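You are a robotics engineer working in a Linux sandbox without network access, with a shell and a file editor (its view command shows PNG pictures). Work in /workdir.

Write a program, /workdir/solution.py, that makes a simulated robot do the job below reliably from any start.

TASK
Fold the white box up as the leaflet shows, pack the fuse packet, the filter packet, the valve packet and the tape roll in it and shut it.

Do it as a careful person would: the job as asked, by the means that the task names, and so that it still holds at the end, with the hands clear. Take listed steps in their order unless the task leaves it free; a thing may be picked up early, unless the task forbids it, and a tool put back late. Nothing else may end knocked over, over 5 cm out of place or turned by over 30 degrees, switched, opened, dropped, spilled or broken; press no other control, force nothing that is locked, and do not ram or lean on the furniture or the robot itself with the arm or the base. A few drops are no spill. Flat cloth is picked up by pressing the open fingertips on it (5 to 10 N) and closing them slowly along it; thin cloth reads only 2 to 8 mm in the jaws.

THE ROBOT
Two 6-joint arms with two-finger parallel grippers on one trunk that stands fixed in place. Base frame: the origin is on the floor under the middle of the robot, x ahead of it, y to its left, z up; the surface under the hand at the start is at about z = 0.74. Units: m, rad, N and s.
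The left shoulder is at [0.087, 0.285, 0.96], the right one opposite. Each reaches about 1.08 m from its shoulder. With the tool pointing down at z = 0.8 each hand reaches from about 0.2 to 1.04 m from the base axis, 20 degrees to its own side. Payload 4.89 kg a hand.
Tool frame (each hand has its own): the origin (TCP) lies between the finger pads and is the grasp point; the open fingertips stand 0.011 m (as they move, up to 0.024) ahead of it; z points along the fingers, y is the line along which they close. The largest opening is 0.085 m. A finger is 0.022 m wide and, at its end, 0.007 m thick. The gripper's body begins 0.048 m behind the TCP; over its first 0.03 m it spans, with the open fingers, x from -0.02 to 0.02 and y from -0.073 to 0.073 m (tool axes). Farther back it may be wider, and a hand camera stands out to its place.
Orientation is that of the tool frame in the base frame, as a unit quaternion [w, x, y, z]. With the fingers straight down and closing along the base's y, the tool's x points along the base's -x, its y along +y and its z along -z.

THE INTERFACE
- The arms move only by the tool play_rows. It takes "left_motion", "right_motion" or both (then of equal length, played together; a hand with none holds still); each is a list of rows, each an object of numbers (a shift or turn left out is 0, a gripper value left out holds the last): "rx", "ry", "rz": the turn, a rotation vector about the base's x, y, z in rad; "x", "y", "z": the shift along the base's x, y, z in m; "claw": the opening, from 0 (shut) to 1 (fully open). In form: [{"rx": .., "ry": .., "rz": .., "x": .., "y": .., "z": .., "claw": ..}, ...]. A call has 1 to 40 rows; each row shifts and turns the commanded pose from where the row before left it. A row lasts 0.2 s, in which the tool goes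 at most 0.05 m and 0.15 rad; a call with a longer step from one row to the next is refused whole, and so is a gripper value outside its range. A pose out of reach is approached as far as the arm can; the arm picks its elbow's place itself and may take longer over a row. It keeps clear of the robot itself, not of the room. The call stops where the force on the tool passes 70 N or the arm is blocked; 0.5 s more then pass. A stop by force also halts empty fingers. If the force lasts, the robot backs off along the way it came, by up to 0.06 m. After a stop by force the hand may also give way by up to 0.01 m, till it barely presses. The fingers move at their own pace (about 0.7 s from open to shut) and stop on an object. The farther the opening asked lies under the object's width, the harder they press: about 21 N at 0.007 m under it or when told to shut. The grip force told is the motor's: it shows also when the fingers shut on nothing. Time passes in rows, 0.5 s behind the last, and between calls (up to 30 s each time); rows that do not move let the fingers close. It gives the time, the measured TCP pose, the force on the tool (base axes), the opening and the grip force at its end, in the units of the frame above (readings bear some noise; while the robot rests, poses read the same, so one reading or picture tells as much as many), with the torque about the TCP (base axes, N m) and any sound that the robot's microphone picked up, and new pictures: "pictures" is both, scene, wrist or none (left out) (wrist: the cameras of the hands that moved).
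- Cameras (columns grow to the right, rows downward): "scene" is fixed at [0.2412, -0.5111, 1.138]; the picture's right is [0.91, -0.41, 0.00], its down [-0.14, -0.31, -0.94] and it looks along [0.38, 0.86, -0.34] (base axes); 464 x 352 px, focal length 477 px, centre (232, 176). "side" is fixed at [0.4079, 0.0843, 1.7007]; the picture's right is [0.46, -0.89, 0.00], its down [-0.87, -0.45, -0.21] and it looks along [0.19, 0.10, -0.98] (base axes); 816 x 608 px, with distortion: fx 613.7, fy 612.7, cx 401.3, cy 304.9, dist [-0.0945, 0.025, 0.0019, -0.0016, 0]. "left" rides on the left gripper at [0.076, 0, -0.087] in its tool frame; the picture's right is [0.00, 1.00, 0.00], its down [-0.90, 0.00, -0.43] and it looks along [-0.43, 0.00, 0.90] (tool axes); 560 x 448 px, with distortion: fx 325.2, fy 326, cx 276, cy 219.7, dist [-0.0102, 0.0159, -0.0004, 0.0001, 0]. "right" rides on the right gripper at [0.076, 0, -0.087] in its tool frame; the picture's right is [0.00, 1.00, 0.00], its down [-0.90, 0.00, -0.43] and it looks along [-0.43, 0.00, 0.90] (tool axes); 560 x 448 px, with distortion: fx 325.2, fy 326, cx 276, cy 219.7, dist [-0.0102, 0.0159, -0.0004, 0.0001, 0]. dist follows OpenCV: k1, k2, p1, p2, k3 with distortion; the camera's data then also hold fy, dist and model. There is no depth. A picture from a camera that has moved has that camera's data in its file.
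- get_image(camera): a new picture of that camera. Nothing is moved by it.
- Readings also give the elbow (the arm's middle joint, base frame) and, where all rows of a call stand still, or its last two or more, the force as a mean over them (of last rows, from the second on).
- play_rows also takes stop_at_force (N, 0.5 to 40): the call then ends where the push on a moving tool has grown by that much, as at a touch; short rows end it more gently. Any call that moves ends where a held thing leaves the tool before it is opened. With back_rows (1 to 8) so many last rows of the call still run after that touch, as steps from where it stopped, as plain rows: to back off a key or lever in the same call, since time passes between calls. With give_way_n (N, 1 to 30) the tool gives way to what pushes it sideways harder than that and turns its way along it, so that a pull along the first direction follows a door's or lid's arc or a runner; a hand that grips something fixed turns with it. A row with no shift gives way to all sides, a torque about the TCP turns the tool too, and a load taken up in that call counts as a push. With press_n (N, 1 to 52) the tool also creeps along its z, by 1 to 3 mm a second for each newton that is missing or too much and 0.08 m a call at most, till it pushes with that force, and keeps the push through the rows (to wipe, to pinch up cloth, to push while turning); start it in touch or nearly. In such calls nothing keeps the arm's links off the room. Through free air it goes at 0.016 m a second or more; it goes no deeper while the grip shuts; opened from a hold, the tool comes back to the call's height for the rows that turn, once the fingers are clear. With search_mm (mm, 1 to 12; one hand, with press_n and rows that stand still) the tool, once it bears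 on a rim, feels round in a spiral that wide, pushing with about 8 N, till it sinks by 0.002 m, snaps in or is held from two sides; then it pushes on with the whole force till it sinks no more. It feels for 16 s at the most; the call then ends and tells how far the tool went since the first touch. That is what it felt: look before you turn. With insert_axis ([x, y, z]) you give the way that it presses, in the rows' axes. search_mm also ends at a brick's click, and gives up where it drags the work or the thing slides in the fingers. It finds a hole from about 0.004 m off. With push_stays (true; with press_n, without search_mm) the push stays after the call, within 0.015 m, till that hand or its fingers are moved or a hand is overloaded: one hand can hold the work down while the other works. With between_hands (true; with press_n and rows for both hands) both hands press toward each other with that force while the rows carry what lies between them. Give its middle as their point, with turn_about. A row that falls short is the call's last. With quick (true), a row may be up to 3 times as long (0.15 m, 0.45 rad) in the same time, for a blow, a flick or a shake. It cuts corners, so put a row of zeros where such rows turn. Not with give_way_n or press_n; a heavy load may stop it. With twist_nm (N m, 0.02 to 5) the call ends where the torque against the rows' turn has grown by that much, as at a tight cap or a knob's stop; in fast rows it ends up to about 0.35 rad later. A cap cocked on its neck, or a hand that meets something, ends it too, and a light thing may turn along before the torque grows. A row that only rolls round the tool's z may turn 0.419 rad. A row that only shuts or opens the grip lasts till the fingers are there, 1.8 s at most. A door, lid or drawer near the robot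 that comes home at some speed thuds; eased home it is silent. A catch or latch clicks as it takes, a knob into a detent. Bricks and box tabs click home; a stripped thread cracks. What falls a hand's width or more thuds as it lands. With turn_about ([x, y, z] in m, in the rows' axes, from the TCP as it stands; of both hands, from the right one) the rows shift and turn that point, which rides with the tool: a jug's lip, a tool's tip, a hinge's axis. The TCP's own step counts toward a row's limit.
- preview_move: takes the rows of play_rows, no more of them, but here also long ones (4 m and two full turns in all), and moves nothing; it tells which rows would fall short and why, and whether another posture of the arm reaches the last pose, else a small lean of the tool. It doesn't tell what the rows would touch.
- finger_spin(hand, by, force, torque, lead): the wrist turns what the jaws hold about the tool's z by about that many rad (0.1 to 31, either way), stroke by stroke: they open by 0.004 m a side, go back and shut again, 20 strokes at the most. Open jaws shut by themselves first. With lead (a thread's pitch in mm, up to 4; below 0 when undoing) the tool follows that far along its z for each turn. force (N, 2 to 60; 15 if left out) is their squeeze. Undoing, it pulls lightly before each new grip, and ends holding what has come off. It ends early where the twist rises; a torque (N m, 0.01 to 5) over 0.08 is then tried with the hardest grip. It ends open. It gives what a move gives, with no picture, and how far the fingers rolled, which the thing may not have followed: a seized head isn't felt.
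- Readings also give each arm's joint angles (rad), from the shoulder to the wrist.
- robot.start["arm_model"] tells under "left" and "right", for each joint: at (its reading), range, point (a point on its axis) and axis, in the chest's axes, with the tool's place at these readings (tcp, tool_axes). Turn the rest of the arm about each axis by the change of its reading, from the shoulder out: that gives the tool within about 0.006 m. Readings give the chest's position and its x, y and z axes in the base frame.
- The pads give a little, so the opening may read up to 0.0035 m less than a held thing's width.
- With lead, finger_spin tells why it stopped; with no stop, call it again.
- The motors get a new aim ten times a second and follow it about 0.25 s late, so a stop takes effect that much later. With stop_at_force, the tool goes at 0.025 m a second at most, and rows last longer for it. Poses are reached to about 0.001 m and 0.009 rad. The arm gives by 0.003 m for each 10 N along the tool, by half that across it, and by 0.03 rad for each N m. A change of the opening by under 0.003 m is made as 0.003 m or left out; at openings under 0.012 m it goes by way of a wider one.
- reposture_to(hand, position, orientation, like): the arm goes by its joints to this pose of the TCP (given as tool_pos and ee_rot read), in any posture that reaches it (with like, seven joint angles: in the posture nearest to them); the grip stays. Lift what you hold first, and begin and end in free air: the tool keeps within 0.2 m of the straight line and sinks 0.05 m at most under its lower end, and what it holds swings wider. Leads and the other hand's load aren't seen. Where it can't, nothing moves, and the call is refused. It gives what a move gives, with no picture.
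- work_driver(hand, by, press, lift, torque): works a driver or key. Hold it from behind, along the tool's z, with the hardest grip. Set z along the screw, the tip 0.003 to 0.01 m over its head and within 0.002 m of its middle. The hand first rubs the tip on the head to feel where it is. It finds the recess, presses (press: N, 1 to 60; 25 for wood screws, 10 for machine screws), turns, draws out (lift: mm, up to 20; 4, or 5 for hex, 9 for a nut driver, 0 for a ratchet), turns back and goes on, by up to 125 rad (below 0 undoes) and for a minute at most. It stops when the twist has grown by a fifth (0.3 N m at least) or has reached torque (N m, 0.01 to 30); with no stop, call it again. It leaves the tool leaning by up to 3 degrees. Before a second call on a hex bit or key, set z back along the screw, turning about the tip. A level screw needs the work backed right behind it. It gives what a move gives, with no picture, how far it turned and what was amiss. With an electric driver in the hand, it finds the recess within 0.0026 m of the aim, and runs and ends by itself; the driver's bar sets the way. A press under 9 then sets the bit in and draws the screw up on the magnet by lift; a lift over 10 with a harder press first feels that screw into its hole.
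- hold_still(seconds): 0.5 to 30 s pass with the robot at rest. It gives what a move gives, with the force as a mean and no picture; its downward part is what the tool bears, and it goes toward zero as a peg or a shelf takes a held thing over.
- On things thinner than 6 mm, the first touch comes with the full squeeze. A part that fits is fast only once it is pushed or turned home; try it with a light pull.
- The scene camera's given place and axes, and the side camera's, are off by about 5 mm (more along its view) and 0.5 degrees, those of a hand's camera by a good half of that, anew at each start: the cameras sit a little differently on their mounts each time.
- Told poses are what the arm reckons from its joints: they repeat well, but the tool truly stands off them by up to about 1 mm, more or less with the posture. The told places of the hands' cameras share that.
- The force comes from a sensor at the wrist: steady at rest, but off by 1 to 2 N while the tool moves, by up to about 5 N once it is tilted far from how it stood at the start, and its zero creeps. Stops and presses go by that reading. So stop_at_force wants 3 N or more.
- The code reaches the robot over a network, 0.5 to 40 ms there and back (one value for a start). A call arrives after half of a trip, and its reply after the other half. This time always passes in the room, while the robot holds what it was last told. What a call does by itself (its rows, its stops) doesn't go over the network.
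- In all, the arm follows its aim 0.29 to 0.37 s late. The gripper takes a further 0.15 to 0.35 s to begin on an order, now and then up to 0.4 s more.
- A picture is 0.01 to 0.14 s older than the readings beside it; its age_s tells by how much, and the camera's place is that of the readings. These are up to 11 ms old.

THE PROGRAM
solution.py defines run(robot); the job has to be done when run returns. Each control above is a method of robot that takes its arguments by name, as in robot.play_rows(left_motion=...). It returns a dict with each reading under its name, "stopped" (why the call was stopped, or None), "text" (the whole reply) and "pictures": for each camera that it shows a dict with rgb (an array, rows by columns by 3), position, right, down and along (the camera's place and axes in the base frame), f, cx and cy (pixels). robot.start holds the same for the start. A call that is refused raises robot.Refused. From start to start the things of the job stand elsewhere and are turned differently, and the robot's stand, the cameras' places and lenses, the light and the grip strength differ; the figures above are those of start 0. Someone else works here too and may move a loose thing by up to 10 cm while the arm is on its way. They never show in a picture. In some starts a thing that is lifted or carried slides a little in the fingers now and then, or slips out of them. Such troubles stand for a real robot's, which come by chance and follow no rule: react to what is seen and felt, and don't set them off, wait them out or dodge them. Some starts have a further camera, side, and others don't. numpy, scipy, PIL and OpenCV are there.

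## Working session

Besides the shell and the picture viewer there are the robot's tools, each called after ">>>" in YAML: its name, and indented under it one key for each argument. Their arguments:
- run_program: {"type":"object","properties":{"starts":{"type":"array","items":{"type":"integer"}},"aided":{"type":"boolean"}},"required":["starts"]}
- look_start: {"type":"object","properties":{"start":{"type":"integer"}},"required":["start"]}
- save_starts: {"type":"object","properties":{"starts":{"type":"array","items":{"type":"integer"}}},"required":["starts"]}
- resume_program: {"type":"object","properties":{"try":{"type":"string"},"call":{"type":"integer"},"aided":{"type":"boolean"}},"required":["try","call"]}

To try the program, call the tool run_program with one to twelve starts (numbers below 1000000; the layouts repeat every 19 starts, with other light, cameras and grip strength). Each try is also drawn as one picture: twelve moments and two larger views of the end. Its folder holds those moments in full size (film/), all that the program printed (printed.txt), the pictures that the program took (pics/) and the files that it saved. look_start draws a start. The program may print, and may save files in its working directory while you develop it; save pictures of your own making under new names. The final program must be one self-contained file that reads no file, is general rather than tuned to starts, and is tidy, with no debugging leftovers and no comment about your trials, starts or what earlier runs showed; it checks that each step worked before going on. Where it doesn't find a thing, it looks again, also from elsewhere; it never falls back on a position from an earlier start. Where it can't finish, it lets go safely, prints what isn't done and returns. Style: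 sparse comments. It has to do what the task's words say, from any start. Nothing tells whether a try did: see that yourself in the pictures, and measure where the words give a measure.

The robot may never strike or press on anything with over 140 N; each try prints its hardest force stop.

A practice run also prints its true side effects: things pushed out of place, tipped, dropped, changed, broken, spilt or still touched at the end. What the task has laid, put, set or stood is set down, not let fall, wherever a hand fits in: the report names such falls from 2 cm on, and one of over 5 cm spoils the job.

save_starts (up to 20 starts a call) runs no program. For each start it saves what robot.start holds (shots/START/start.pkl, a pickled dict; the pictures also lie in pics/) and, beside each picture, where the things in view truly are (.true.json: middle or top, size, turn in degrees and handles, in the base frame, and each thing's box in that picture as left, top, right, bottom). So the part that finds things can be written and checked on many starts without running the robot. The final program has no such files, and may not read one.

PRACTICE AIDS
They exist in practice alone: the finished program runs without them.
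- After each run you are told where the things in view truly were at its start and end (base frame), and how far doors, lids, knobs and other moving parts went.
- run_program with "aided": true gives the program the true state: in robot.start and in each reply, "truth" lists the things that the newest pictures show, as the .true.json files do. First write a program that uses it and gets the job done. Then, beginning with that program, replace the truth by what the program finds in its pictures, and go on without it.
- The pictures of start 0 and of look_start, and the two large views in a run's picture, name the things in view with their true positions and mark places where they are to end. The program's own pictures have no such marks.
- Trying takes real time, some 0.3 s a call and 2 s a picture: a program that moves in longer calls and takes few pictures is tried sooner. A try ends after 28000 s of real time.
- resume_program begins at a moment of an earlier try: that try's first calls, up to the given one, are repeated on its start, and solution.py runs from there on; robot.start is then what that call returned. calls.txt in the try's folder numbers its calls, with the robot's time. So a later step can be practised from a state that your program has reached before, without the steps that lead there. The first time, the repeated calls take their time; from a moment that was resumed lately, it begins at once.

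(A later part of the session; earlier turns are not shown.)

```bash
cd /workdir && cat src/p0_head.py src/p1_see.py
```

```text
"""Fold the flat white box, pack the three packets and the tape roll in it, and shut it.

Lengths are in mm, angles in degrees.  The box's own axes start at the middle of its
floor: u runs across it (away from the robot), v toward the lid, z up from the table.
"""
from functools import partial

import cv2
import numpy as np
from scipy.optimize import least_squares
from scipy.spatial.transform import Rotation

HANDS = ('left', 'right')
TABLE = 740.0
CARD = 3.0
U, V, Z = np.eye(3)


class Trouble(Exception):
    """A step did not go as planned."""


def vec(*values):
    return np.array(values, float)


def cs(angle):
    return np.cos(np.radians(angle)), np.sin(np.radians(angle))


def turn(angle, axis=Z):
    return Rotation.from_rotvec(np.radians(angle) * np.asarray(axis, float))


def lean(toward, angle, yaw=0):
    """A hand turned by yaw about the vertical, its top then tipped toward a direction."""
    return turn(angle, np.cross(Z, toward)) * turn(yaw)


def fold_angle(angle):
    return (angle + 90) % 180 - 90


# ---------------------------------------------------------------- the blank's shape

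def mirrored(outline):
    flipped = [(-u, v) for u, v in outline]
    return flipped[1::-1] + flipped[:1:-1]


def blank_panels():
    """Each panel's parent and its flat outline, anticlockwise, beginning with its crease."""
    panels = {
        'floor': (None, [(-91.5, -81.5), (91.5, -81.5), (91.5, 81.5), (-91.5, 81.5)]),
        'front': ('floor', [(91.5, -81.5), (-91.5, -81.5), (-91.5, -129.7), (91.5, -129.7)]),
        'rim': ('front', [(88.3, -129.7), (-88.3, -129.7), (-88.3, -136.4), (88.3, -136.4)]),
        'inner': ('rim', [(88, -136.4), (-88, -136.4), (-86, -181.7), (86, -181.7)]),
        'back': ('floor', [(-91.5, 81.5), (91.5, 81.5), (91.5, 129.6), (-91.5, 129.6)]),
        'lid': ('back', [(-87, 129.6), (87, 129.6), (87, 282.6), (-87, 282.6)]),
        'flap': ('lid', [(-82.3, 282.6), (82.3, 282.6), (71, 323.4), (-71, 323.4)]),
    }
    paired = {
        'side': ('floor', [(91.5, 78.3), (91.5, -78.3), (139.3, -78.3), (139.3, 78.3)]),
        'front ear': ('side', [(137.3, -78.3), (94, -78.3), (94, -137.4), (126, -137.4), (137.3, -120)]),
        'back ear': ('side', [(94, 78.3), (137.3, 78.3), (137.3, 117), (126, 134.2), (94, 134.2)]),
        'wing': ('lid', [(87, 278.4), (87, 136.3), (96, 139.2), (105, 146.2), (116, 159.4), (127, 180),
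                         (127, 260.4)]),
    }
    for name, (parent, outline) in paired.items():
        for which, shape in (('far ', outline), ('near ', mirrored(outline))):
            panels[which + name] = (which + parent if parent in paired else parent, shape)
    return panels


class Panel:
    def __init__(self, parent, outline, creases):
        self.parent = parent
        corners = np.c_[outline, np.zeros(len(outline))]
        sides = np.roll(corners, -1, 0) - corners
        lengths = np.linalg.norm(sides, axis=1)
        along = sides / lengths[:, None]
        self.pivot, self.axis = corners[0] + Z * CARD / 2, along[0]
        outward = np.cross(along, Z)
        self.normals = np.vstack([outward, Z, -Z])
        self.offsets = np.r_[(outward * corners).sum(1), CARD, 0]
        self.white = np.array([any(np.abs(np.array(crease) @ n[:2] - d).max() < 0.1 for crease in creases)
                               for n, d in zip(outward, self.offsets)] + [True, True])
        marks = [(corner + way * s + Z * z, way) for corner, way, length in zip(corners, along, lengths)
                 for s in np.arange(3, length - 2, 4.5) for z in (0, CARD)]
        off_tabs = [(p, way) for p, way in marks if not (p[1] < -181 and 31 < abs(p[0]) < 69)]
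        self.points, self.tangents = map(np.array, zip(*off_tabs))


def make_panels():
    shapes = blank_panels()
    return {name: Panel(parent, outline,
                        [outline[:2]] + [shape[:2] for above, shape in shapes.values() if above == name])
            for name, (parent, outline) in shapes.items()}


PANELS = make_panels()


class Carton:
    """Where the box is (x, y, yaw) and how far each panel is folded."""

    def __init__(self, state=None):
        self.state = dict(state or dict.fromkeys(['x', 'y', 'yaw', *PANELS], 0.0))

    def __getitem__(self, name):
        return self.state[name]

    def but(self, changes):
        return Carton({**self.state, **changes})

    def world(self, point):
        return vec(self['x'], self['y'], TABLE) + turn(self['yaw']).apply(point)

    def pose(self, point, attitude, *opening):
        return (self.world(point), turn(self['yaw']) * attitude, *opening)

    def local(self, point):
        return turn(-self['yaw']).apply(point - vec(self['x'], self['y'], TABLE))

    def frames(self):
        frames = {}
        for name, panel in PANELS.items():
            if panel.parent is None:
                frames[name] = turn(self['yaw']).as_matrix(), vec(self['x'], self['y'], TABLE)
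            else:
                axes, origin = frames[panel.parent]
                fold = cv2.Rodrigues(panel.axis * np.radians(self[name]))[0]
                frames[name] = axes @ fold, origin + axes @ (panel.pivot - fold @ panel.pivot)
        return frames

    def cast(self, eye, rays):
        """Depth at which each ray meets the box, and whether it meets a white face there."""
        depth, white = np.full(len(rays), np.inf), np.zeros(len(rays), bool)
        for name, (axes, origin) in self.frames().items():
            panel = PANELS[name]
            normals = panel.normals @ axes.T
            slope = rays @ normals.T + 1e-12
            reach = (panel.offsets - normals @ (eye - origin)) / slope
            entry = np.where(slope < 0, reach, -np.inf)
            face, first = entry.argmax(1), entry.max(1)
            hit = (first > 0) & (first < depth) & (first < np.where(slope > 0, reach, np.inf).min(1))
            depth[hit], white[hit] = first[hit], panel.white[face[hit]]
        return depth, white

    def edges(self, view, names=PANELS):
        """Marks on these panels where the view should show white card end."""
        frames = self.frames()
        owner = np.concatenate([[name] * len(PANELS[name].points) for name in names])
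        flat = np.vstack([PANELS[name].points for name in names])
        points = np.vstack([PANELS[name].points @ frames[name][0].T + frames[name][1] for name in names])
        tangents = np.vstack([PANELS[name].tangents @ frames[name][0].T for name in names])
        pixels, depth = view.project(points)
        along = view.project(points + tangents)[0] - pixels
        across = along[:, ::-1] * [1, -1] / (np.linalg.norm(along, axis=1, keepdims=True) + 1e-9)
        keep = view.sees(pixels) & (depth > 30)
        owner, flat, pixels, depth, across = (a[keep] for a in (owner, flat, pixels, depth, across))
        probes = pixels + vec(-1.8, -0.15, 0.15, 1.8)[:, None, None] * across
        met, white = (a.reshape(4, -1) for a in self.cast(view.eye, view.rays(probes.reshape(-1, 2))))
        keep = ((white[0] == white[1]) & (white[1] != white[2]) & (white[2] == white[3])
                & (np.abs(np.where(white[1], met[1], met[2]) - depth) < 3))
        return owner[keep], flat[keep], pixels[keep], np.where(white[1][:, None], across, -across)[keep]


# ---------------------------------------------------------------- pictures

FINGER = np.array([(x, y, z) for xs, ys, z in (((-15, 15), (37, 56), 15), ((-22, 22), (30, 85), -38),
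                                               ((-30, 25), (20, 90), -60)) for x in xs for y in ys], float)


def sample(image, pixels):
    at = np.asarray(pixels, np.float32).reshape(-1, np.shape(pixels)[-2], 2)
    return cv2.remap(image, at[..., 0], at[..., 1], cv2.INTER_LINEAR,
                     borderMode=cv2.BORDER_REPLICATE).reshape(np.shape(pixels)[:-1] + image.shape[2:])


class View:
    """A picture from a wrist camera, taken with open fingers."""

    def __init__(self, hand, picture, tool, mount):
        self.hand = hand
        self.focal, self.centre = vec(picture['f'], picture.get('fy', picture['f'])), vec(picture['cx'], picture['cy'])
        lens = np.array([[self.focal[0], 0, self.centre[0]], [0, self.focal[1], self.centre[1]], [0, 0, 1]])
        rgb = cv2.undistort(np.ascontiguousarray(picture['rgb']), lens, np.array(picture.get('dist', [0] * 5), float))
        self.colour = np.log(cv2.GaussianBlur(rgb.astype(np.float32), (0, 0), 0.8) + 4)
        self.warmth = np.clip(self.colour[..., 0] - self.colour[..., 2], -0.5, 1.1)
        self.blue = np.exp(self.colour[..., 2])
        self.told = 1000 * vec(*picture['position']), np.array([picture[k] for k in ('right', 'down', 'along')])
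        self.mount(mount)
        self.clear = np.zeros(rgb.shape[:2], np.uint8)
        self.clear[6:-24, 6:-6] = 1
        for side in (1, -1):
            outline = self.project(tool[0] + tool[1].apply(FINGER * [1, side, 1]))[0]
            cv2.fillConvexPoly(self.clear, cv2.convexHull(outline.astype(np.int32)), 0)

    def mount(self, error):
        """Correct the told place by a shift and a turn in the camera's own axes."""
        eye, axes = self.told
        self.eye, self.axes = eye + error[:3] @ axes, cv2.Rodrigues(np.radians(error[3:]))[0] @ axes

    def project(self, points):
        seen = (points - self.eye) @ self.axes.T
        return self.centre + self.focal * seen[..., :2] / np.maximum(seen[..., 2:], 1), seen[..., 2]

    def rays(self, pixels):
        return np.c_[(pixels - self.centre) / self.focal, np.ones(len(pixels))] @ self.axes

    def on_plane(self, pixels, height):
        rays = self.rays(pixels)
        return self.eye + rays * ((TABLE + height - self.eye[2]) / np.minimum(rays[:, 2:], -1e-3))

    def sees(self, pixels):
        at = np.clip(np.round(pixels).astype(int), 0, np.array(self.clear.shape[::-1]) - 1)
        return self.clear[at[..., 1], at[..., 0]] > 0

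    def contrast(self, pixels, outward, width):
        """How plainly card gives way to something warmer at these places, from -1 to 1."""
        step = sample(self.warmth, pixels + width * outward) - sample(self.warmth, pixels - width * outward)
        return np.clip(step / 0.25, -1, 1)

    def nearest_edge(self, pixels, outward, reach):
        """The edge is picked by its change of colour, then placed by its change of brightness."""
        offsets = np.arange(-reach - 3, reach + 3.1, 0.5)
        line = pixels[:, None] + offsets[:, None] * outward[:, None]
        aside = outward[:, None, ::-1] * [1, -1]
        warmth, blue = (sum(sample(image, line + k * aside) for k in (-1.5, 0, 1.5)) / 3
                        for image in (self.warmth, self.blue))
        offsets = offsets[2:-2]
        rise = warmth[:, 4:] - warmth[:, :-4]
        best = (rise * (1 - 0.4 * (offsets / reach) ** 2) * (np.abs(offsets) <= reach)).argmax(1)
        peak = rise[np.arange(len(best)), best]
        near = np.abs(offsets - offsets[best, None]) < 2.6
        change = near * (np.abs(blue[:, 4:] - blue[:, :-4]) / (near * blue[:, 2:-2]).max(1, keepdims=True) + 0.2 * rise)
        weight = np.clip(change - 0.6 * change.max(1, keepdims=True), 0, None) + 1e-9
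        found = pixels + outward * (weight @ offsets / weight.sum(1) - 0.4)[:, None]
        return found, (peak > 0.09) & self.sees(found)


# ---------------------------------------------------------------- finding the box

CELL = 4.0
GRID = np.stack(np.meshgrid(np.arange(0, 1100, CELL), np.arange(-520, 760, CELL), [TABLE], indexing='ij'), -1)[:, :, 0]


def table_map(view, image):
    pixels, depth = view.project(GRID)
    return sample(image, pixels), view.sees(pixels) & (depth > 30)


def locate(carton, views, yaws):
    """Coarse search of the whole table for the box's white shape."""
    half = 90
    patch = np.stack(np.meshgrid(*[np.arange(-half, half + 1) * CELL] * 2, [0], indexing='ij'), -1)[:, :, 0]
    pairs = []
    for view in views:
        warmth, seen = table_map(view, view.warmth)
        split = np.percentile(warmth[seen], 70) - 0.25
        card = np.where(seen, np.clip((split - warmth) / 0.1, -1, 1), 0).astype(np.float32)
        rays = (patch + carton.world(0 * Z) - view.eye).reshape(-1, 3)
        shape = np.isfinite(carton.cast(view.eye, rays)[0]).reshape(patch.shape[:2]).astype(np.float32)
        rim = cv2.dilate(shape, np.ones((9, 9))) - shape
        core = cv2.erode(shape, np.ones((9, 9)))
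        pairs.append((np.pad(card, half), shape - 0.8 * core - rim))
    best = (-np.inf,)
    for yaw in yaws:
        spin = cv2.getRotationMatrix2D((half, half), yaw - carton['yaw'], 1)
        score = sum(cv2.matchTemplate(card, cv2.warpAffine(shape, spin, shape.shape), cv2.TM_CCORR)
                    for card, shape in pairs)
        x, y, _ = GRID[np.unravel_index(score.argmax(), score.shape)]
        best = max(best, (score.max(), x, y, yaw))
    return carton.but(dict(zip(('x', 'y', 'yaw'), best[1:])))


def refine(carton, views, free=(), reaches=(8, 4, 2.5), names=PANELS, mounts=None):
    """Fit the box's place, the free folds and, if given, the cameras' mounts to the edges seen."""
    keys = ['x', 'y', 'yaw', *free]
    hands = list(mounts or ())
    for reach in reaches:
        matches = []
        for view in views:
            owner, flat, pixels, outward = carton.edges(view, names)
            if len(owner):
                found, ok = view.nearest_edge(pixels, outward, reach)
                groups = [(name, ok & (owner == name)) for name in set(owner[ok])]
                matches += [(view, name, flat[k], found[k], outward[k]) for name, k in groups]
        first = np.r_[[carton[k] for k in keys], [e for hand in hands for e in mounts[hand]]]

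        def misfit(values):
            errors = dict(zip(hands, values[len(keys):].reshape(-1, 6)))
            for each in views if errors else ():
                each.mount(errors[each.hand])
            frames = carton.but(dict(zip(keys, values))).frames()
            gaps = [((each.project(flat @ frames[name][0].T + frames[name][1])[0] - found) * outward).sum(1)
                    for each, name, flat, found, outward in matches]
            priors = [0.02 * (values - first)[:len(keys)]] + [e / np.repeat([3.0, 0.3], 3) for e in errors.values()]
            return np.concatenate(gaps + priors)

        values = least_squares(misfit, first, loss='cauchy', f_scale=reach / 4, max_nfev=12).x
        misfit(values)
        carton = carton.but(dict(zip(keys, values)))
        for hand, error in zip(hands, values[len(keys):].reshape(-1, 6)):
            mounts[hand] = error
    return carton


def support(carton, views, names=PANELS, width=2.0):
    """The summed contrast along these panels' edges, and the number of marks on them."""
    total = count = 0
    for view in views:
        _, _, pixels, outward = carton.edges(view, names)
        if len(pixels):
            total, count = total + view.contrast(pixels, outward, width).sum(), count + len(pixels)
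    return total, count


def family(name):
    return [name] + [kin for child, panel in PANELS.items() if panel.parent == name for kin in family(child)]


def span(names, low, high):
    return [[{name: angle} for angle in range(low, high + 1, 2)] for name in names]


def measure(expected, views, searches):
    """Find the box again, then some of its folds: each search is a list of guesses at them."""
    free = [name for search in searches for name in search[0]]
    fixed = [name for name in PANELS if not any(name in family(each) for each in free)]
    places = expected, locate(expected, views, expected['yaw'] + np.arange(-30, 31, 3))
    carton = max((refine(place, views, names=fixed) for place in places), key=lambda c: support(c, views, fixed)[0])
    for index, search in enumerate(searches):
        later = [kin for each in searches[index + 1:] for name in each[0] for kin in family(name)]
        names = [kin for kin in family(next(iter(search[0]))) if kin not in later]

        def score(guess):
            total, count = support(carton.but(guess), views, names)
            return total - 0.2 * count

        carton = carton.but(max(search, key=score))
    return refine(carton, views, free, reaches=(4, 3, 2.5))
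```

```bash
cd /workdir && cat src/p2_things.py src/p3_arms.py
```

```text
def white_of(carton, views):
    """The colour of the card in these views, which tells the camera's colour cast."""
    colours = []
    for view in views:
        pixels = np.mgrid[:view.clear.shape[1]:6, :view.clear.shape[0]:6].reshape(2, -1).T.astype(float)
        pixels = pixels[view.sees(pixels)]
        colours.append(sample(view.colour, pixels)[carton.cast(view.eye, view.rays(pixels))[1]])
    colours = np.vstack(colours)
    return np.median(colours - colours[:, 1:2], 0) if len(colours) > 30 else None


def table_edge(carton, views):
    """The x of the table's front edge: walking toward the robot, where the wood ends."""
    xs = GRID[:, 0, 0]
    ends = []
    for view in views:
        colour, seen = table_map(view, view.colour)
        seen &= ~np.isfinite(carton.cast(view.eye, (GRID - view.eye).reshape(-1, 3))[0]).reshape(seen.shape)
        seen = (cv2.erode(seen.astype(np.uint8), np.ones((5, 5))) > 0) & (np.abs(GRID[..., 1]) < 450)
        tint = np.dstack([colour[..., 0] - colour[..., 1], colour[..., 2] - colour[..., 1], colour[..., 1]])
        wood = np.median(tint[seen & (np.abs(GRID[..., 0] - carton['x'] - 20) < 100)], 0)
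        like = np.where((np.abs(tint - wood) < [0.09, 0.17, 0.7]).all(2), 1, -1) * seen
        ends.append(like.sum(1) / (seen.sum(1) + 20))
    woodiness = np.sum(ends, 0) * (xs < carton['x'] + 20)
    return xs[np.cumsum(woodiness).argmin()] + CELL / 2


# ---------------------------------------------------------------- finding the goods

GOODS = {
    'fuse packet': ((55, 35, 17), lambda r, b: (r + 0.5 * b < -0.15) & (b < 0)),
    'filter packet': ((60, 40, 18), lambda r, b: (b - r > 0.2) & (b > 0.08)),
    'valve packet': ((50, 36, 18), lambda r, b: (r + 0.55 * b > 0.3) & (r + b > 0.1)),
    'tape roll': ((44, 44, 17), lambda r, b: (b < -0.56) & (r > 0.28) & (r + b < -0.05)),
}
FAN = np.c_[cs(np.arange(0, 360, 15))]


def rectangle(length, width):
    """Points all round a rectangle that lies on the table."""
    ring = np.c_[cs(np.arange(0, 360, 3))]
    return np.c_[ring / np.abs(ring).max(1, keepdims=True) * [length / 2, width / 2], np.zeros(len(ring))]


class Thing:
    """One of the goods as it lies: size is its length, width and height, yaw that of its length."""

    def __init__(self, name, size, place, yaw):
        self.name, self.size, self.place, self.yaw = name, vec(*size), vec(*place), fold_angle(yaw)
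        self.flat = size[2] == min(size)
        self.sure = False

    def corners(self):
        if self.name == 'tape roll':
            rings = np.array([(c, n, k) for c, n in FAN for k in (-1, 1)])
            shape = rings if self.flat else rings[:, [0, 2, 1]]
        else:
            shape = np.array([(i, j, k) for i in (-1, 1) for j in (-1, 1) for k in (-1, 1)])
        return turn(self.yaw).apply(shape * self.size / 2) + vec(*self.place, TABLE + 1.5 + self.size[2] / 2)

    def outline(self):
        if self.name == 'tape roll' and self.flat:
            return self.place + FAN * self.size[0] / 2
        return self.place + turn(self.yaw).apply(rectangle(*self.size[:2]))[:, :2]


def blobs(name, view, white):
    """Outlines of the patches of this thing's colour, and whether each lies wholly in view."""
    colour = view.colour - white
    mask = GOODS[name][1](colour[..., 0] - colour[..., 1], colour[..., 2] - colour[..., 1])
    mask = (mask & (view.colour.max(2) > 3.1) & (view.clear > 0)).astype(np.uint8)
    mask = cv2.morphologyEx(mask, cv2.MORPH_OPEN, np.ones((2, 2)))
    solid = cv2.morphologyEx(mask, cv2.MORPH_OPEN, np.ones((3, 3)))
    label_width = int(24 * view.focal[0] / (view.eye[2] - TABLE)) | 1
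    count, labels = cv2.connectedComponents(cv2.dilate(mask, np.ones((label_width, label_width))))
    border = cv2.erode(view.clear, np.ones((5, 5))) == 0
    for label in np.flatnonzero(np.bincount(labels[solid > 0], minlength=count) > 40):
        patch = (labels == label) & (mask > 0)
        outline = cv2.convexHull(np.argwhere(patch)[:, ::-1].astype(np.int32))[:, 0] - 0.5
        yield outline, not (patch & border).any()


def fit_thing(name, view, outline):
    """The way of lying that best explains the outline, and by how many mm it misses it."""
    spread = view.on_plane(outline, 10)[:, :2]
    place = (spread.min(0) + spread.max(0)) / 2
    a, b, c = GOODS[name][0]
    fits = []
    for size in dict.fromkeys([(a, b, c), (a, c, b), (b, c, a)]):
        def misfit(values):
            pixels, depth = view.project(Thing(name, size, values[:2], values[2]).corners())
            return ((pixels @ FAN.T).max(0) - (outline @ FAN.T).max(0)) * depth.mean() / view.focal[0]

        yaw = min(range(0, 180, 12), key=lambda guess: np.abs(misfit(vec(*place, guess))).sum())
        fit = least_squares(misfit, vec(*place, yaw), loss='soft_l1', max_nfev=15)
        fits.append((np.abs(fit.fun).mean() + (0 if size[2] == c else 1), Thing(name, size, fit.x[:2], fit.x[2])))
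    return min(fits, key=lambda pair: pair[0])


def find_thing(name, views, whites, edge):
    best = (9.0, None)
    for view in views:
        for outline, whole in blobs(name, view, whites[view.hand]):
            spread = view.on_plane(outline, 10)[:, :2]
            x, y = spread.mean(0)
            if edge + 5 < x < 950 and abs(y) < 650 and 25 < np.ptp(spread, axis=0).max() < 120:
                miss, thing = fit_thing(name, view, outline)
                thing.sure = whole and miss < 3.5
                best = min(best, (miss + (0 if whole else 2), thing), key=lambda pair: pair[0])
    return best[1]


# ---------------------------------------------------------------- the arms

DOWN = Rotation.from_matrix(np.diag([-1.0, 1.0, -1.0]))
UPRIGHT = turn(0)
TIP = 24.0
OPEN = 85.0
FINGERTIP = np.array([(x, y, 0) for x in (-11, 11) for y in (-7.5, 7.5)], float)


class Arms:
    """A pose is the place of the shut fingertips, the hand's turn from straight down and maybe an opening."""

    def __init__(self, robot):
        self.robot, self.last = robot, robot.start
        self.height = dict.fromkeys(HANDS, 0.0)
        self.mounts = {hand: np.zeros(6) for hand in HANDS}
        self.opening = {hand: self.gap(hand) for hand in HANDS}
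        self.aim = {hand: self.tool(hand) for hand in HANDS}
        self.clicks = 0

    def tool(self, hand):
        w, x, y, z = self.last[hand + '_ee_rot']
        return 1000 * vec(*self.last[hand + '_tool_pos']), Rotation.from_quat([x, y, z, w])

    def tip(self, hand, tool=None):
        place, rotation = tool or self.tool(hand)
        return place + rotation.apply(TIP * Z) - self.height[hand] * Z

    def pose(self, hand):
        return self.tip(hand, self.aim[hand]), self.aim[hand][1] * DOWN.inv()

    def force(self, hand):
        return vec(*self.last[hand + '_contact_force'])

    def gap(self, hand):
        return 1000 * self.last[hand + '_opening']

    def rows(self, paths, step, swing):
        aim, opening = dict(self.aim), dict(self.opening)
        rows = {hand: [] for hand in paths}
        for index in range(max(map(len, paths.values()))):
            legs = {}
            for hand, path in paths.items():
                point, attitude, *wide = path[min(index, len(path) - 1)]
                rotation = attitude * DOWN
                place = point + self.height[hand] * Z - rotation.apply(TIP * Z)
                legs[hand] = place - aim[hand][0], (rotation * aim[hand][1].inv()).as_rotvec(), wide
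                aim[hand] = place, rotation
            count = int(np.ceil(max(max(np.linalg.norm(shift) / step, np.linalg.norm(spin) / swing, 1e-6,
                                        abs(wide[0] - opening[hand]) / step if wide else 0)
                                    for hand, (shift, spin, wide) in legs.items())))
            for hand, (shift, spin, wide) in legs.items():
                row = dict(zip(('x', 'y', 'z', 'rx', 'ry', 'rz'), (np.r_[shift / 1000, spin] / count).tolist()))
                widths = np.linspace(opening[hand], wide[0], count + 1)[1:] if wide else ()
                rows[hand] += [{**row, 'claw': float(w / OPEN)} for w in widths] or [row] * count
                opening[hand] = wide[0] if wide else opening[hand]
        return rows, aim, opening

    def move(self, paths, step=40, swing=0.14, opening=None, settle=0, may_stop=False, **options):
        """Go through these poses, step mm a row at most.  False if it was stopped and that is allowed."""
        rows, self.aim, self.opening = self.rows(paths, step, swing)
        for hand in paths:
            rows[hand] = rows[hand] + [{'x': 0.0}] * settle
            if opening is not None:
                rows[hand][0] = {**rows[hand][0], 'claw': float(opening / OPEN)}
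                self.opening[hand] = opening
        total = max(map(len, rows.values()))
        for first in range(0, total, 40):
            self.last = self.robot.play_rows(**{hand + '_motion': each[first:first + 40] for hand, each in rows.items()},
                                             **(options if first + 40 >= total or may_stop else {}))
            self.clicks += self.last['text'].count('click')
            reason = self.last['stopped'] or ('out of reach' if 'out of reach' in self.last['text'] else None)
            if reason:
                for hand in HANDS if self.last['stopped'] else paths:
                    self.aim[hand] = self.tool(hand)
                for hand in paths:
                    self.opening[hand] = min(self.gap(hand), OPEN)
                if may_stop:
                    return False
                raise Trouble(reason)
        return True

    def grip(self, hand, opening):
        self.move({hand: [self.pose(hand)]}, opening=opening, may_stop=True)

    def wait(self, seconds):
        self.last = self.robot.hold_still(seconds=seconds)

    def rise(self, hands, height, **options):
        paths = {}
        for hand in hands:
            point, attitude = self.pose(hand)
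            if point[2] < TABLE + height - 1:
                paths[hand] = [(vec(*point[:2], TABLE + height), attitude)]
        if paths:
            self.move(paths, **options)

    def look(self, poses):
        self.move({hand: [pose] for hand, pose in poses.items()}, opening=OPEN, settle=3, pictures='wrist')
        pictures = self.last['pictures']
        self.aim.update({hand: self.tool(hand) for hand in poses})
        return [View(hand, pictures[hand] if hand in pictures else self.robot.get_image(camera=hand)['pictures'][hand],
                     self.tool(hand), self.mounts[hand]) for hand in poses]


# ---------------------------------------------------------------- finger poses, in the box's axes

def reaching(point, attitude, *ways):
    """The pose in which the fingertip's outline reaches just to the point in each of these ways."""
    outline = (attitude * DOWN).apply(FINGERTIP)
    return point - sum(way * (outline @ way).max() for way in ways), attitude


def give(attitude, force):
    """How far the arm yields to this force on the fingertip."""
    axis = attitude.apply(Z)
    along = axis * (axis @ force)
    return 0.3 * along + 0.55 * (force - along)


class Crease:
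    """A panel that lies flat from its hinge outward, and the finger that folds it up with its side."""

    def __init__(self, hinge, outward, length, yaw, away=0 * V):
        self.hinge, self.outward, self.length, self.yaw, self.away = vec(*hinge), outward, length, yaw, away

    def underside(self, angle, radius, gap=0):
        c, n = cs(angle)
        depth = CARD / 2 + gap
        return self.hinge + self.outward * (radius * c + depth * n) + Z * (radius * n - depth * c)

    def finger(self, corner, angle, tilt):
        c, n = cs(tilt)
        sway = np.clip((angle - 35) / 3, 0, 12)
        return corner + 11 * (self.outward * c - Z * n), lean(self.away, sway) * lean(self.outward, tilt, self.yaw)

    def at_edge(self, angle, push, rise=0):
        return self.finger(self.underside(angle, self.length) - self.outward * push + Z * rise, angle, 0)

    def on_face(self, angle, radius, tilt):
        c, n = cs(tilt)
        if angle < 90 - tilt:
            corner = self.underside(angle, self.length) - (self.length - radius) * (self.outward * n + Z * c)
        else:
            corner = self.underside(angle, radius, max(0, 22 * cs(angle + tilt - 180)[1]))
        return self.finger(vec(*corner[:2], max(corner[2], 22 * n + 1)), angle, tilt)

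    def lifting(self, squeeze):
        """A hard push toward the hinge makes the edge stick to the finger, which then follows its arc."""
        shares = (6, 1), (12, 1), (20, 1), (30, 0.9), (40, 0.8), (50, 0.7), (60, 0.6)
        arc = [self.at_edge(a, squeeze * k * cs(a)[0], -0.57 * squeeze * k * cs(a)[1]) for a, k in shares]
        return arc + [self.at_edge(70, 3, -7), self.at_edge(80, 2.5, -10), self.at_edge(90, 2.5, -13)]

    def over(self, angle):
        return self.on_face(angle, self.length - 13 + np.clip(angle - 120, 0, 30) / 10, np.clip((angle - 90) / 3, 0, 20))


def behind_ear(su, sv, angle, up=9):
    """The upright finger against the outside of an ear that is turned in by this angle."""
    c, n = cs(angle)
    along, out = vec(-su * n, sv * c, 0), vec(su * c, sv * n, 0)
    section = np.vstack([FINGERTIP, FINGERTIP * [8 / 11, 12.5 / 7.5, 0]])
    return vec(su * 91.5, sv * 78.3, up) + along * 36 + out * (CARD / 2 + (section @ out).max()), UPRIGHT


def on_inner_wall(front, tilt, up=14):
    c, n = cs(front)
    return vec(0, -81.5 - 55 * c, 1.5 + 55 * n) + lean(-V, tilt).apply(up * Z), lean(-V, tilt)


def front_face(angle, radius):
    c, n = cs(angle)
    return vec(0, -81.5 - radius * c - 1.5 * n, 1.5 + radius * n - 1.5 * c)


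def jaws(point, tilt, opening):
    """Open jaws with the outer finger's tip at this point; the tips draw back as they open."""
    attitude = lean(-V, tilt)
    drawn_back = 0.93 * (57 - np.sqrt(57 ** 2 - (opening / 2 - 5) ** 2))
    return point + attitude.apply(vec(0, opening / 2, -drawn_back)), attitude, opening


def jaws_round_wall(front, inner, radius):
    """One finger outside the front wall, the other on the inner wall that rolls over it."""
    outer = front_face(front, radius)
    c, n = cs(180 - front - inner)
    span = on_inner_wall(front, 0, 0)[0] + 31 * vec(0, c, n) + 1.5 * vec(0, -n, c) - outer
    return jaws(outer, np.degrees(np.arctan2(span[2], span[1])), np.linalg.norm(span))


def on_flap(lid, up=20):
    c, n = cs(lid)
    attitude = lean(-V, lid - 28)
    return vec(0, 81.5 + 201.1 * c, 1.5 + 201.1 * n) + attitude.apply(up * Z), attitude


def behind_lid(back, lid, radius, tilt=25):
    c, n = cs(back)
    return Crease((0, 81.5 + 48.1 * c, 1.5 + 48.1 * n), V, 153, -90).on_face(back + lid, radius, tilt)


def on_lid_hinge(lid, radius, force, slant):
    """The fingertip flat on the lid astride its hinge: it pins the box and sets the lid's angle."""
    attitude = lean(V, 90 - lid, -90)
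    c, n = cs(90 + lid)
    point = vec(0, 81.5, 49.6) + radius * vec(0, c, n) + 1.5 * vec(0, n, -c)
    return point - give(attitude, force * lean(V, slant).apply(Z)), attitude


def against_flap(lid, flap, radius=20, overlap=0):
    """The finger's corner on the outside of the flap, or so far past its edge."""
    c, n = cs(90 + lid)
    hinge = vec(0, 81.5 + 153 * c, 49.6 + 153 * n)
    c, n = cs(90 + lid + flap)
    attitude = lean(-V, 15, 90)
    return hinge + radius * vec(0, c, n) + 1.5 * vec(0, n, -c) - attitude.apply(vec(11, 0, overlap)), attitude
```

```bash
cd /workdir && sed -n 1,300p src/p4_job.py
```

```text
# ---------------------------------------------------------------- the job

ASIDE = {'left': (vec(450, 330, TABLE + 330), UPRIGHT), 'right': (vec(450, -620, TABLE + 360), UPRIGHT)}
SLOTS = {'fuse packet': (-33, 35), 'filter packet': (33, 35), 'valve packet': (-33, -28), 'tape roll': (33, -28)}
SIDES, WINGS = ('far side', 'near side'), ('far wing', 'near wing')
EARS = ('far front ear', 'near front ear', 'far back ear', 'near back ear')
LOCKED = {'front': 89.5, 'rim': 78.5, 'inner': 100.5, **dict.fromkeys(SIDES, 91.5), **dict.fromkeys(EARS[:2], 89.5)}
LID_SEARCH = [[{'back': back, 'lid': lid} for back in (0, 15, 30, 40, 50, 60, 75, 89) for lid in range(-8, 101, 3)]]

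# Where the two hands look from: each one's v, and their height.
OVER_ALL, OVER_BACK, OVER_LID = (255, -100, 200), (110, -190, 200), (255, -100, 260)

# Who folds which panel, and where and how the other hand pins the card meanwhile.
CREASES = {
    'far side': ('left', Crease((91.5, 0, 1.5), U, 47.8, 0, V), (0, -45), lean(-V, 30)),
    'near side': ('right', Crease((-91.5, 0, 1.5), -U, 47.8, 0, -V), (0, 50), lean(V, 30)),
    'far wing': ('left', Crease((87, 217, 1.5), U, 40, 0, V), (0, 170), lean(-V, 25)),
    'near wing': ('right', Crease((-87, 217, 1.5), -U, 40, 0, -V), (0, 265), lean(V, 30)),
    'inner': ('right', Crease((0, -135, 1.5), -V, 46.7, 90), (0, 15), lean(V, 30)),
    'flap': ('left', Crease((0, 282.6, 1.5), V, 40.5, -90), (0, 175), lean(-V, 25)),
}


def other(hand):
    return HANDS[hand == 'left']


class Job:
    def __init__(self, robot):
        self.arms = Arms(robot)
        self.carton = Carton().but({'x': 500, 'y': 100})
        self.edge, self.whites, self.things = 0, {}, {}

    # ------------------------------------------------------------ common moves

    def go(self, paths, step=40, **options):
        return self.arms.move({hand: [self.carton.pose(*pose) for pose in path] for hand, path in paths.items()},
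                              step, **options)

    def hover(self, poses, height=90, opening=0):
        self.go({hand: [(vec(*point[:2], height), attitude)] for hand, (point, attitude) in poses.items()},
                opening=opening)

    def hold(self, hand, spot, attitude, force):
        """Pin the card with a fingertip that hovers above the spot."""
        touch = reaching(vec(*spot, CARD), attitude, -Z)[0]
        self.go({hand: [(touch + 4 * Z, attitude)]}, 14)
        free = self.arms.force(hand)
        point = touch - give(attitude, force * Z)
        self.go({hand: [(point, attitude)]}, 4)
        missing = force * Z - turn(-self.carton['yaw']).apply(self.arms.force(hand) - free)
        self.go({hand: [(point - give(attitude, missing), attitude)]}, 4)

    def inspect(self, searches=(), stations=OVER_ALL):
        """Clear the hands and measure the box's place and these folds."""
        left, right, height = stations
        self.arms.rise(HANDS, height - 100, step=25)
        for shift in (0, 50, -50):
            views = self.arms.look({'left': self.carton.pose(vec(shift, left, height), turn(-90)),
                                    'right': self.carton.pose(vec(shift, right, height), turn(90))})
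            self.carton = measure(self.carton, views, searches)
            total, count = support(self.carton, views)
            if total > max(0.4 * count, 40):
                return
        raise Trouble('the box does not look as it should')

    def until(self, done, action, searches, tries=3, stations=OVER_ALL):
        """Do the action and look, as often as it takes for the box to be as wanted."""
        for _ in range(tries):
            if done():
                return
            try:
                action()
            except Trouble as trouble:
                print('Interrupted:', trouble)
                self.let_go()
            self.inspect(searches, stations)
        if not done():
            raise Trouble('it did not take after several tries')

    def let_go(self):
        for hand in HANDS:
            if self.arms.last[hand + '_grasp_force'] > 5 and self.arms.gap(hand) > 1.5:
                self.arms.grip(hand, min(self.arms.gap(hand) + 22, OPEN))
        self.arms.rise(HANDS, 100, step=12, may_stop=True)

    # ------------------------------------------------------------ looking round

    def sweep(self, x):
        return self.arms.look({'left': (vec(x, 300, TABLE + 330), UPRIGHT), 'right': (vec(x, -20, TABLE + 330), UPRIGHT)})

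    def survey(self):
        arms = self.arms
        arms.rise(HANDS, 330)
        views = self.sweep(600) + arms.look({'left': (vec(360, 250, TABLE + 330), lean(U, 22)),
                                             'right': (vec(360, -150, TABLE + 330), lean(U, 22))})
        self.carton = refine(locate(self.carton, views, np.arange(-70, 71, 3)), views)
        views += self.look_over_blank(90)
        self.carton = refine(locate(self.carton, views[-2:], np.arange(-70, 71, 3)), views, mounts=arms.mounts)
        total, count = support(self.carton, views)
        if total < max(0.4 * count, 100):
            raise Trouble('the flat box is not to be seen')
        self.whites = {hand: white_of(self.carton, [view for view in views if view.hand == hand]) for hand in HANDS}
        self.edge = table_edge(self.carton, views[2:4])
        self.things = {name: find_thing(name, views, self.whites, self.edge) for name in GOODS}
        for name in GOODS:
            if self.things[name] is None:
                self.search(name)

    def look_over_blank(self, yaw):
        x, y, _ = self.carton.world(70 * V)
        x, y = np.clip(x, 400, 680), np.clip(y, 0, 220)
        return self.arms.look({'left': (vec(x, y + 170, TABLE + 230), turn(-yaw)),
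                               'right': (vec(x, y - 170, TABLE + 230), turn(yaw))})

    def search(self, name):
        self.arms.rise(HANDS, 330)
        for x, y in ((0, 0), (0, -300), (200, 0), (200, -300), (350, 0), (100, 100), (100, -450)):
            x = np.clip(self.edge + 100 + x, 380, 720)
            views = self.arms.look({'left': (vec(x, y + 300, TABLE + 330), UPRIGHT),
                                    'right': (vec(x, y - 20, TABLE + 330), UPRIGHT)})
            self.things[name] = find_thing(name, views, self.whites, self.edge)
            if self.things[name]:
                return
        raise Trouble(f'the {name} is not to be found')

    # ------------------------------------------------------------ handling the goods

    def grasp(self, thing):
        """The best way to take a thing: its room, the hand's yaw and the width in the jaws."""
        obstacles = [each.outline() for each in self.things.values() if each and each.name != thing.name]
        if self.carton['front'] > 45:
            obstacles.append(self.carton.world(rectangle(180, 150))[:, :2])
        points = np.vstack(obstacles) - thing.place
        if thing.name == 'tape roll':
            ways = [(yaw, thing.size[1], abs(yaw) / 60) for yaw in range(-60, 91, 30)]
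        else:
            ways = [(thing.yaw, thing.size[1], 0), (fold_angle(thing.yaw + 90), thing.size[0], 6)]
        rated = []
        for yaw, width, dislike in ways:
            offsets = np.abs(points @ turn(yaw).as_matrix()[:2, :2]) - [11, width / 2 + 16]
            rated.append((min(offsets.max(1).min(), 8) - dislike, yaw, width))
        return max(rated)

    def sight(self, name, hand):
        """Hover over a thing and look closely.  True if it lies flat right under the hand."""
        thing = self.things[name]
        views = self.arms.look({hand: (vec(*thing.place, TABLE + 100), turn(self.grasp(thing)[1]))})
        seen = find_thing(name, views, self.whites, self.edge)
        if seen is None:
            self.search(name)
            return False
        self.things[name] = seen
        if np.linalg.norm(seen.place - thing.place) > 25:
            return False
        if not seen.flat:
            self.topple(seen, hand)
        return seen.flat

    def topple(self, thing, hand):
        attitude = turn(thing.yaw)
        way = attitude.apply(V)
        start = vec(*thing.place, TABLE + thing.size[2] - 7) - way * (thing.size[1] / 2 + 18)
        self.arms.move({hand: [(start + 50 * Z, attitude)]}, opening=0, settle=3)
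        self.arms.move({hand: [(start, attitude), (start + 36 * way, attitude)]}, 5, may_stop=True, stop_at_force=10)
        self.arms.rise([hand], 100)

    def take(self, name, hand):
        """Grip the thing and return how far the hand is turned against its length."""
        thing, arms = self.things[name], self.arms
        _, yaw, width = self.grasp(thing)
        point, attitude = vec(*thing.place, TABLE + 3.5), turn(yaw)
        arms.move({hand: [(point + 65 * Z, attitude)]}, opening=min(width + 18, OPEN))
        arms.move({hand: [(point + 22 * Z, attitude)]}, 15)
        arms.move({hand: [(point, attitude)]}, 5, may_stop=True, stop_at_force=8)
        if arms.tip(hand)[2] > TABLE + 12:
            raise Trouble(f'the fingers met something beside the {name}')
        arms.grip(hand, 0)
        if abs(arms.gap(hand) - width) > 6:
            raise Trouble(f'the grip missed the {name}')
        return 0 if name == 'tape roll' else fold_angle(yaw - thing.yaw)

    def set_down(self, name, hand, route, point, yaw, twist):
        """Carry the held thing along the route, a list of points, and let go of it at the last point."""
        arms, thing = self.arms, self.things[name]
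        width, attitude = arms.gap(hand), turn(yaw + twist)
        arms.rise([hand], route[0][2] - TABLE, step=15)
        arms.move({hand: [(place, attitude) for place in route]}, 30)
        if abs(arms.gap(hand) - width) > 5:
            raise Trouble(f'the {name} slipped')
        arms.move({hand: [(point + 22 * Z, attitude)]}, 15)
        arms.move({hand: [(point, attitude)]}, 5, may_stop=True, stop_at_force=10)
        arms.grip(hand, width + 10)
        self.things[name] = Thing(name, thing.size, point[:2], yaw)
        arms.rise([hand], 100, step=25)

    def reach_for(self, name):
        """The hand that reaches the thing best; the other one makes way."""
        x, y = self.things[name].place
        hand = 'right' if y < 0 or np.hypot(x - 60, y + 420) < 780 else 'left'
        if np.linalg.norm(self.arms.pose(other(hand))[0] - ASIDE[other(hand)][0]) > 5:
            self.arms.rise(HANDS, 200)
            self.arms.move({other(hand): [ASIDE[other(hand)]]}, 50)
        return hand

    def fetch(self, name, deliver):
        """Take the thing and deliver it, looking for it anew whenever it is lost."""
        for _ in range(8):
            hand = self.reach_for(name)
            try:
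                if self.sight(name, hand) and deliver(name, hand, self.take(name, hand)):
                    return
            except Trouble as trouble:
                print('Interrupted:', trouble)
                if self.things[name] is None:
                    raise
                self.things[name].place = self.arms.tip(hand)[:2]
                self.let_go()
        raise Trouble(f'the {name} could not be moved')

    def parking(self, name):
        row, column = divmod(list(GOODS).index(name), 2)
        return vec(max(360, self.edge + 70) + 80 * column, -345 + 75 * row, TABLE + 3.5)

    def park(self, name, hand, twist):
        spot = self.parking(name)
        corner = vec(spot[0] + 30, np.clip(self.things[name].place[1], -150, 100), TABLE + 32)
        self.set_down(name, hand, [corner, spot + 28 * Z], spot, 0, twist)
        return True

    def clear_goods(self):
        waiting = list(GOODS)
        while waiting:
            name = max(waiting, key=lambda each: self.grasp(self.things[each])[0] - self.things[each].place[1] / 1000)
            self.fetch(name, self.park)
            waiting.remove(name)

    # ------------------------------------------------------------ laying the blank straight

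    def square_blank(self):
        arms = self.arms
        arms.rise(HANDS, 230)
        arms.move({'left': [ASIDE['left']]}, 50)
        goal = vec(max(390, self.edge + 150), 20, 0)
        for _ in range(5):
            views = self.look_over_blank(90)
            self.carton = refine(locate(self.carton, views, np.arange(-70, 71, 3)), views)
            if np.abs(vec(*(self.carton[k] for k in ('x', 'y', 'yaw'))) - goal).max() < 6:
                break
            self.shift_blank(goal)
        else:
            raise Trouble('the blank would not be moved')
        views += self.look_over_blank(0) + self.look_over_blank(-90)
        self.carton = refine(self.carton, views, mounts=arms.mounts)
        self.feel_heights()
        self.inspect()

    def shift_blank(self, goal):
        """Squeeze the blank lightly between its two end edges and slide it."""
        ends = {}
        for hand, v, out in (('left', 323.4, V), ('right', -181.7, -V)):
            u = np.clip((520 - self.carton.world(v * V)[0]) / 2, -55, 55) if hand == 'left' else 0
            x, y, _ = self.carton.world(vec(u, v, 0))
            wrist = turn(-self.carton['yaw']).apply(vec(max(390 - x, 0), min(420 - y, 0), 0))
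            wrist -= out * max(wrist @ out, 0)
            span = np.linalg.norm(wrist) + 1e-9
            attitude = lean(wrist / span, np.degrees(np.arctan2(span, 266)), -90 * out[1])
            ends[hand] = *reaching(vec(u, v, 0), attitude, -Z, -out), out

        def poses(gap, height):
            return {hand: [(point + gap * out + height * Z, attitude)] for hand, (point, attitude, out) in ends.items()}

        self.go(poses(12, 90), opening=0)
        self.go(poses(12, 8), 14)
        self.go(poses(12, 0), 3)
        self.go(poses(-3.5, 0), 4)
        start = vec(*(self.carton[k] for k in ('x', 'y', 'yaw')))
        stages = [self.carton.but(dict(zip(('x', 'y', 'yaw'), place))) for place in np.linspace(start, goal, 9)[1:]]
        self.arms.move({hand: [stage.pose(*path[0]) for stage in stages] for hand, path in poses(-3.5, 0).items()}, 10)
        self.carton = stages[-1]
        self.go(poses(10, 2), 4)
        self.arms.rise(HANDS, 60, step=25)

    def feel_heights(self):
        """Touch the card with each fingertip to learn how high it really stands."""
        arms = self.arms
        poses = {'left': (vec(0, 200, 0), UPRIGHT), 'right': (vec(0, -50, 0), UPRIGHT)}
        self.hover(poses)
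        self.go({hand: [(point + 10 * Z, attitude)] for hand, (point, attitude) in poses.items()}, 14)
        for hand, (point, attitude) in poses.items():
            if self.go({hand: [(point - 6 * Z, attitude)]}, 1, may_stop=True, stop_at_force=4):
                raise Trouble('the table is not where it seems')
            arms.height[hand] += arms.tip(hand)[2] - TABLE - CARD + 0.2
            self.go({hand: [(point + 10 * Z, attitude)]})

    # ------------------------------------------------------------ folding

    def fold(self, names, top, dwell=0.0):
        """Fold flat panels to the angle top: a pair against each other, a single one against a pinning finger."""
        creases = {CREASES[name][0]: CREASES[name][1] for name in names}
```

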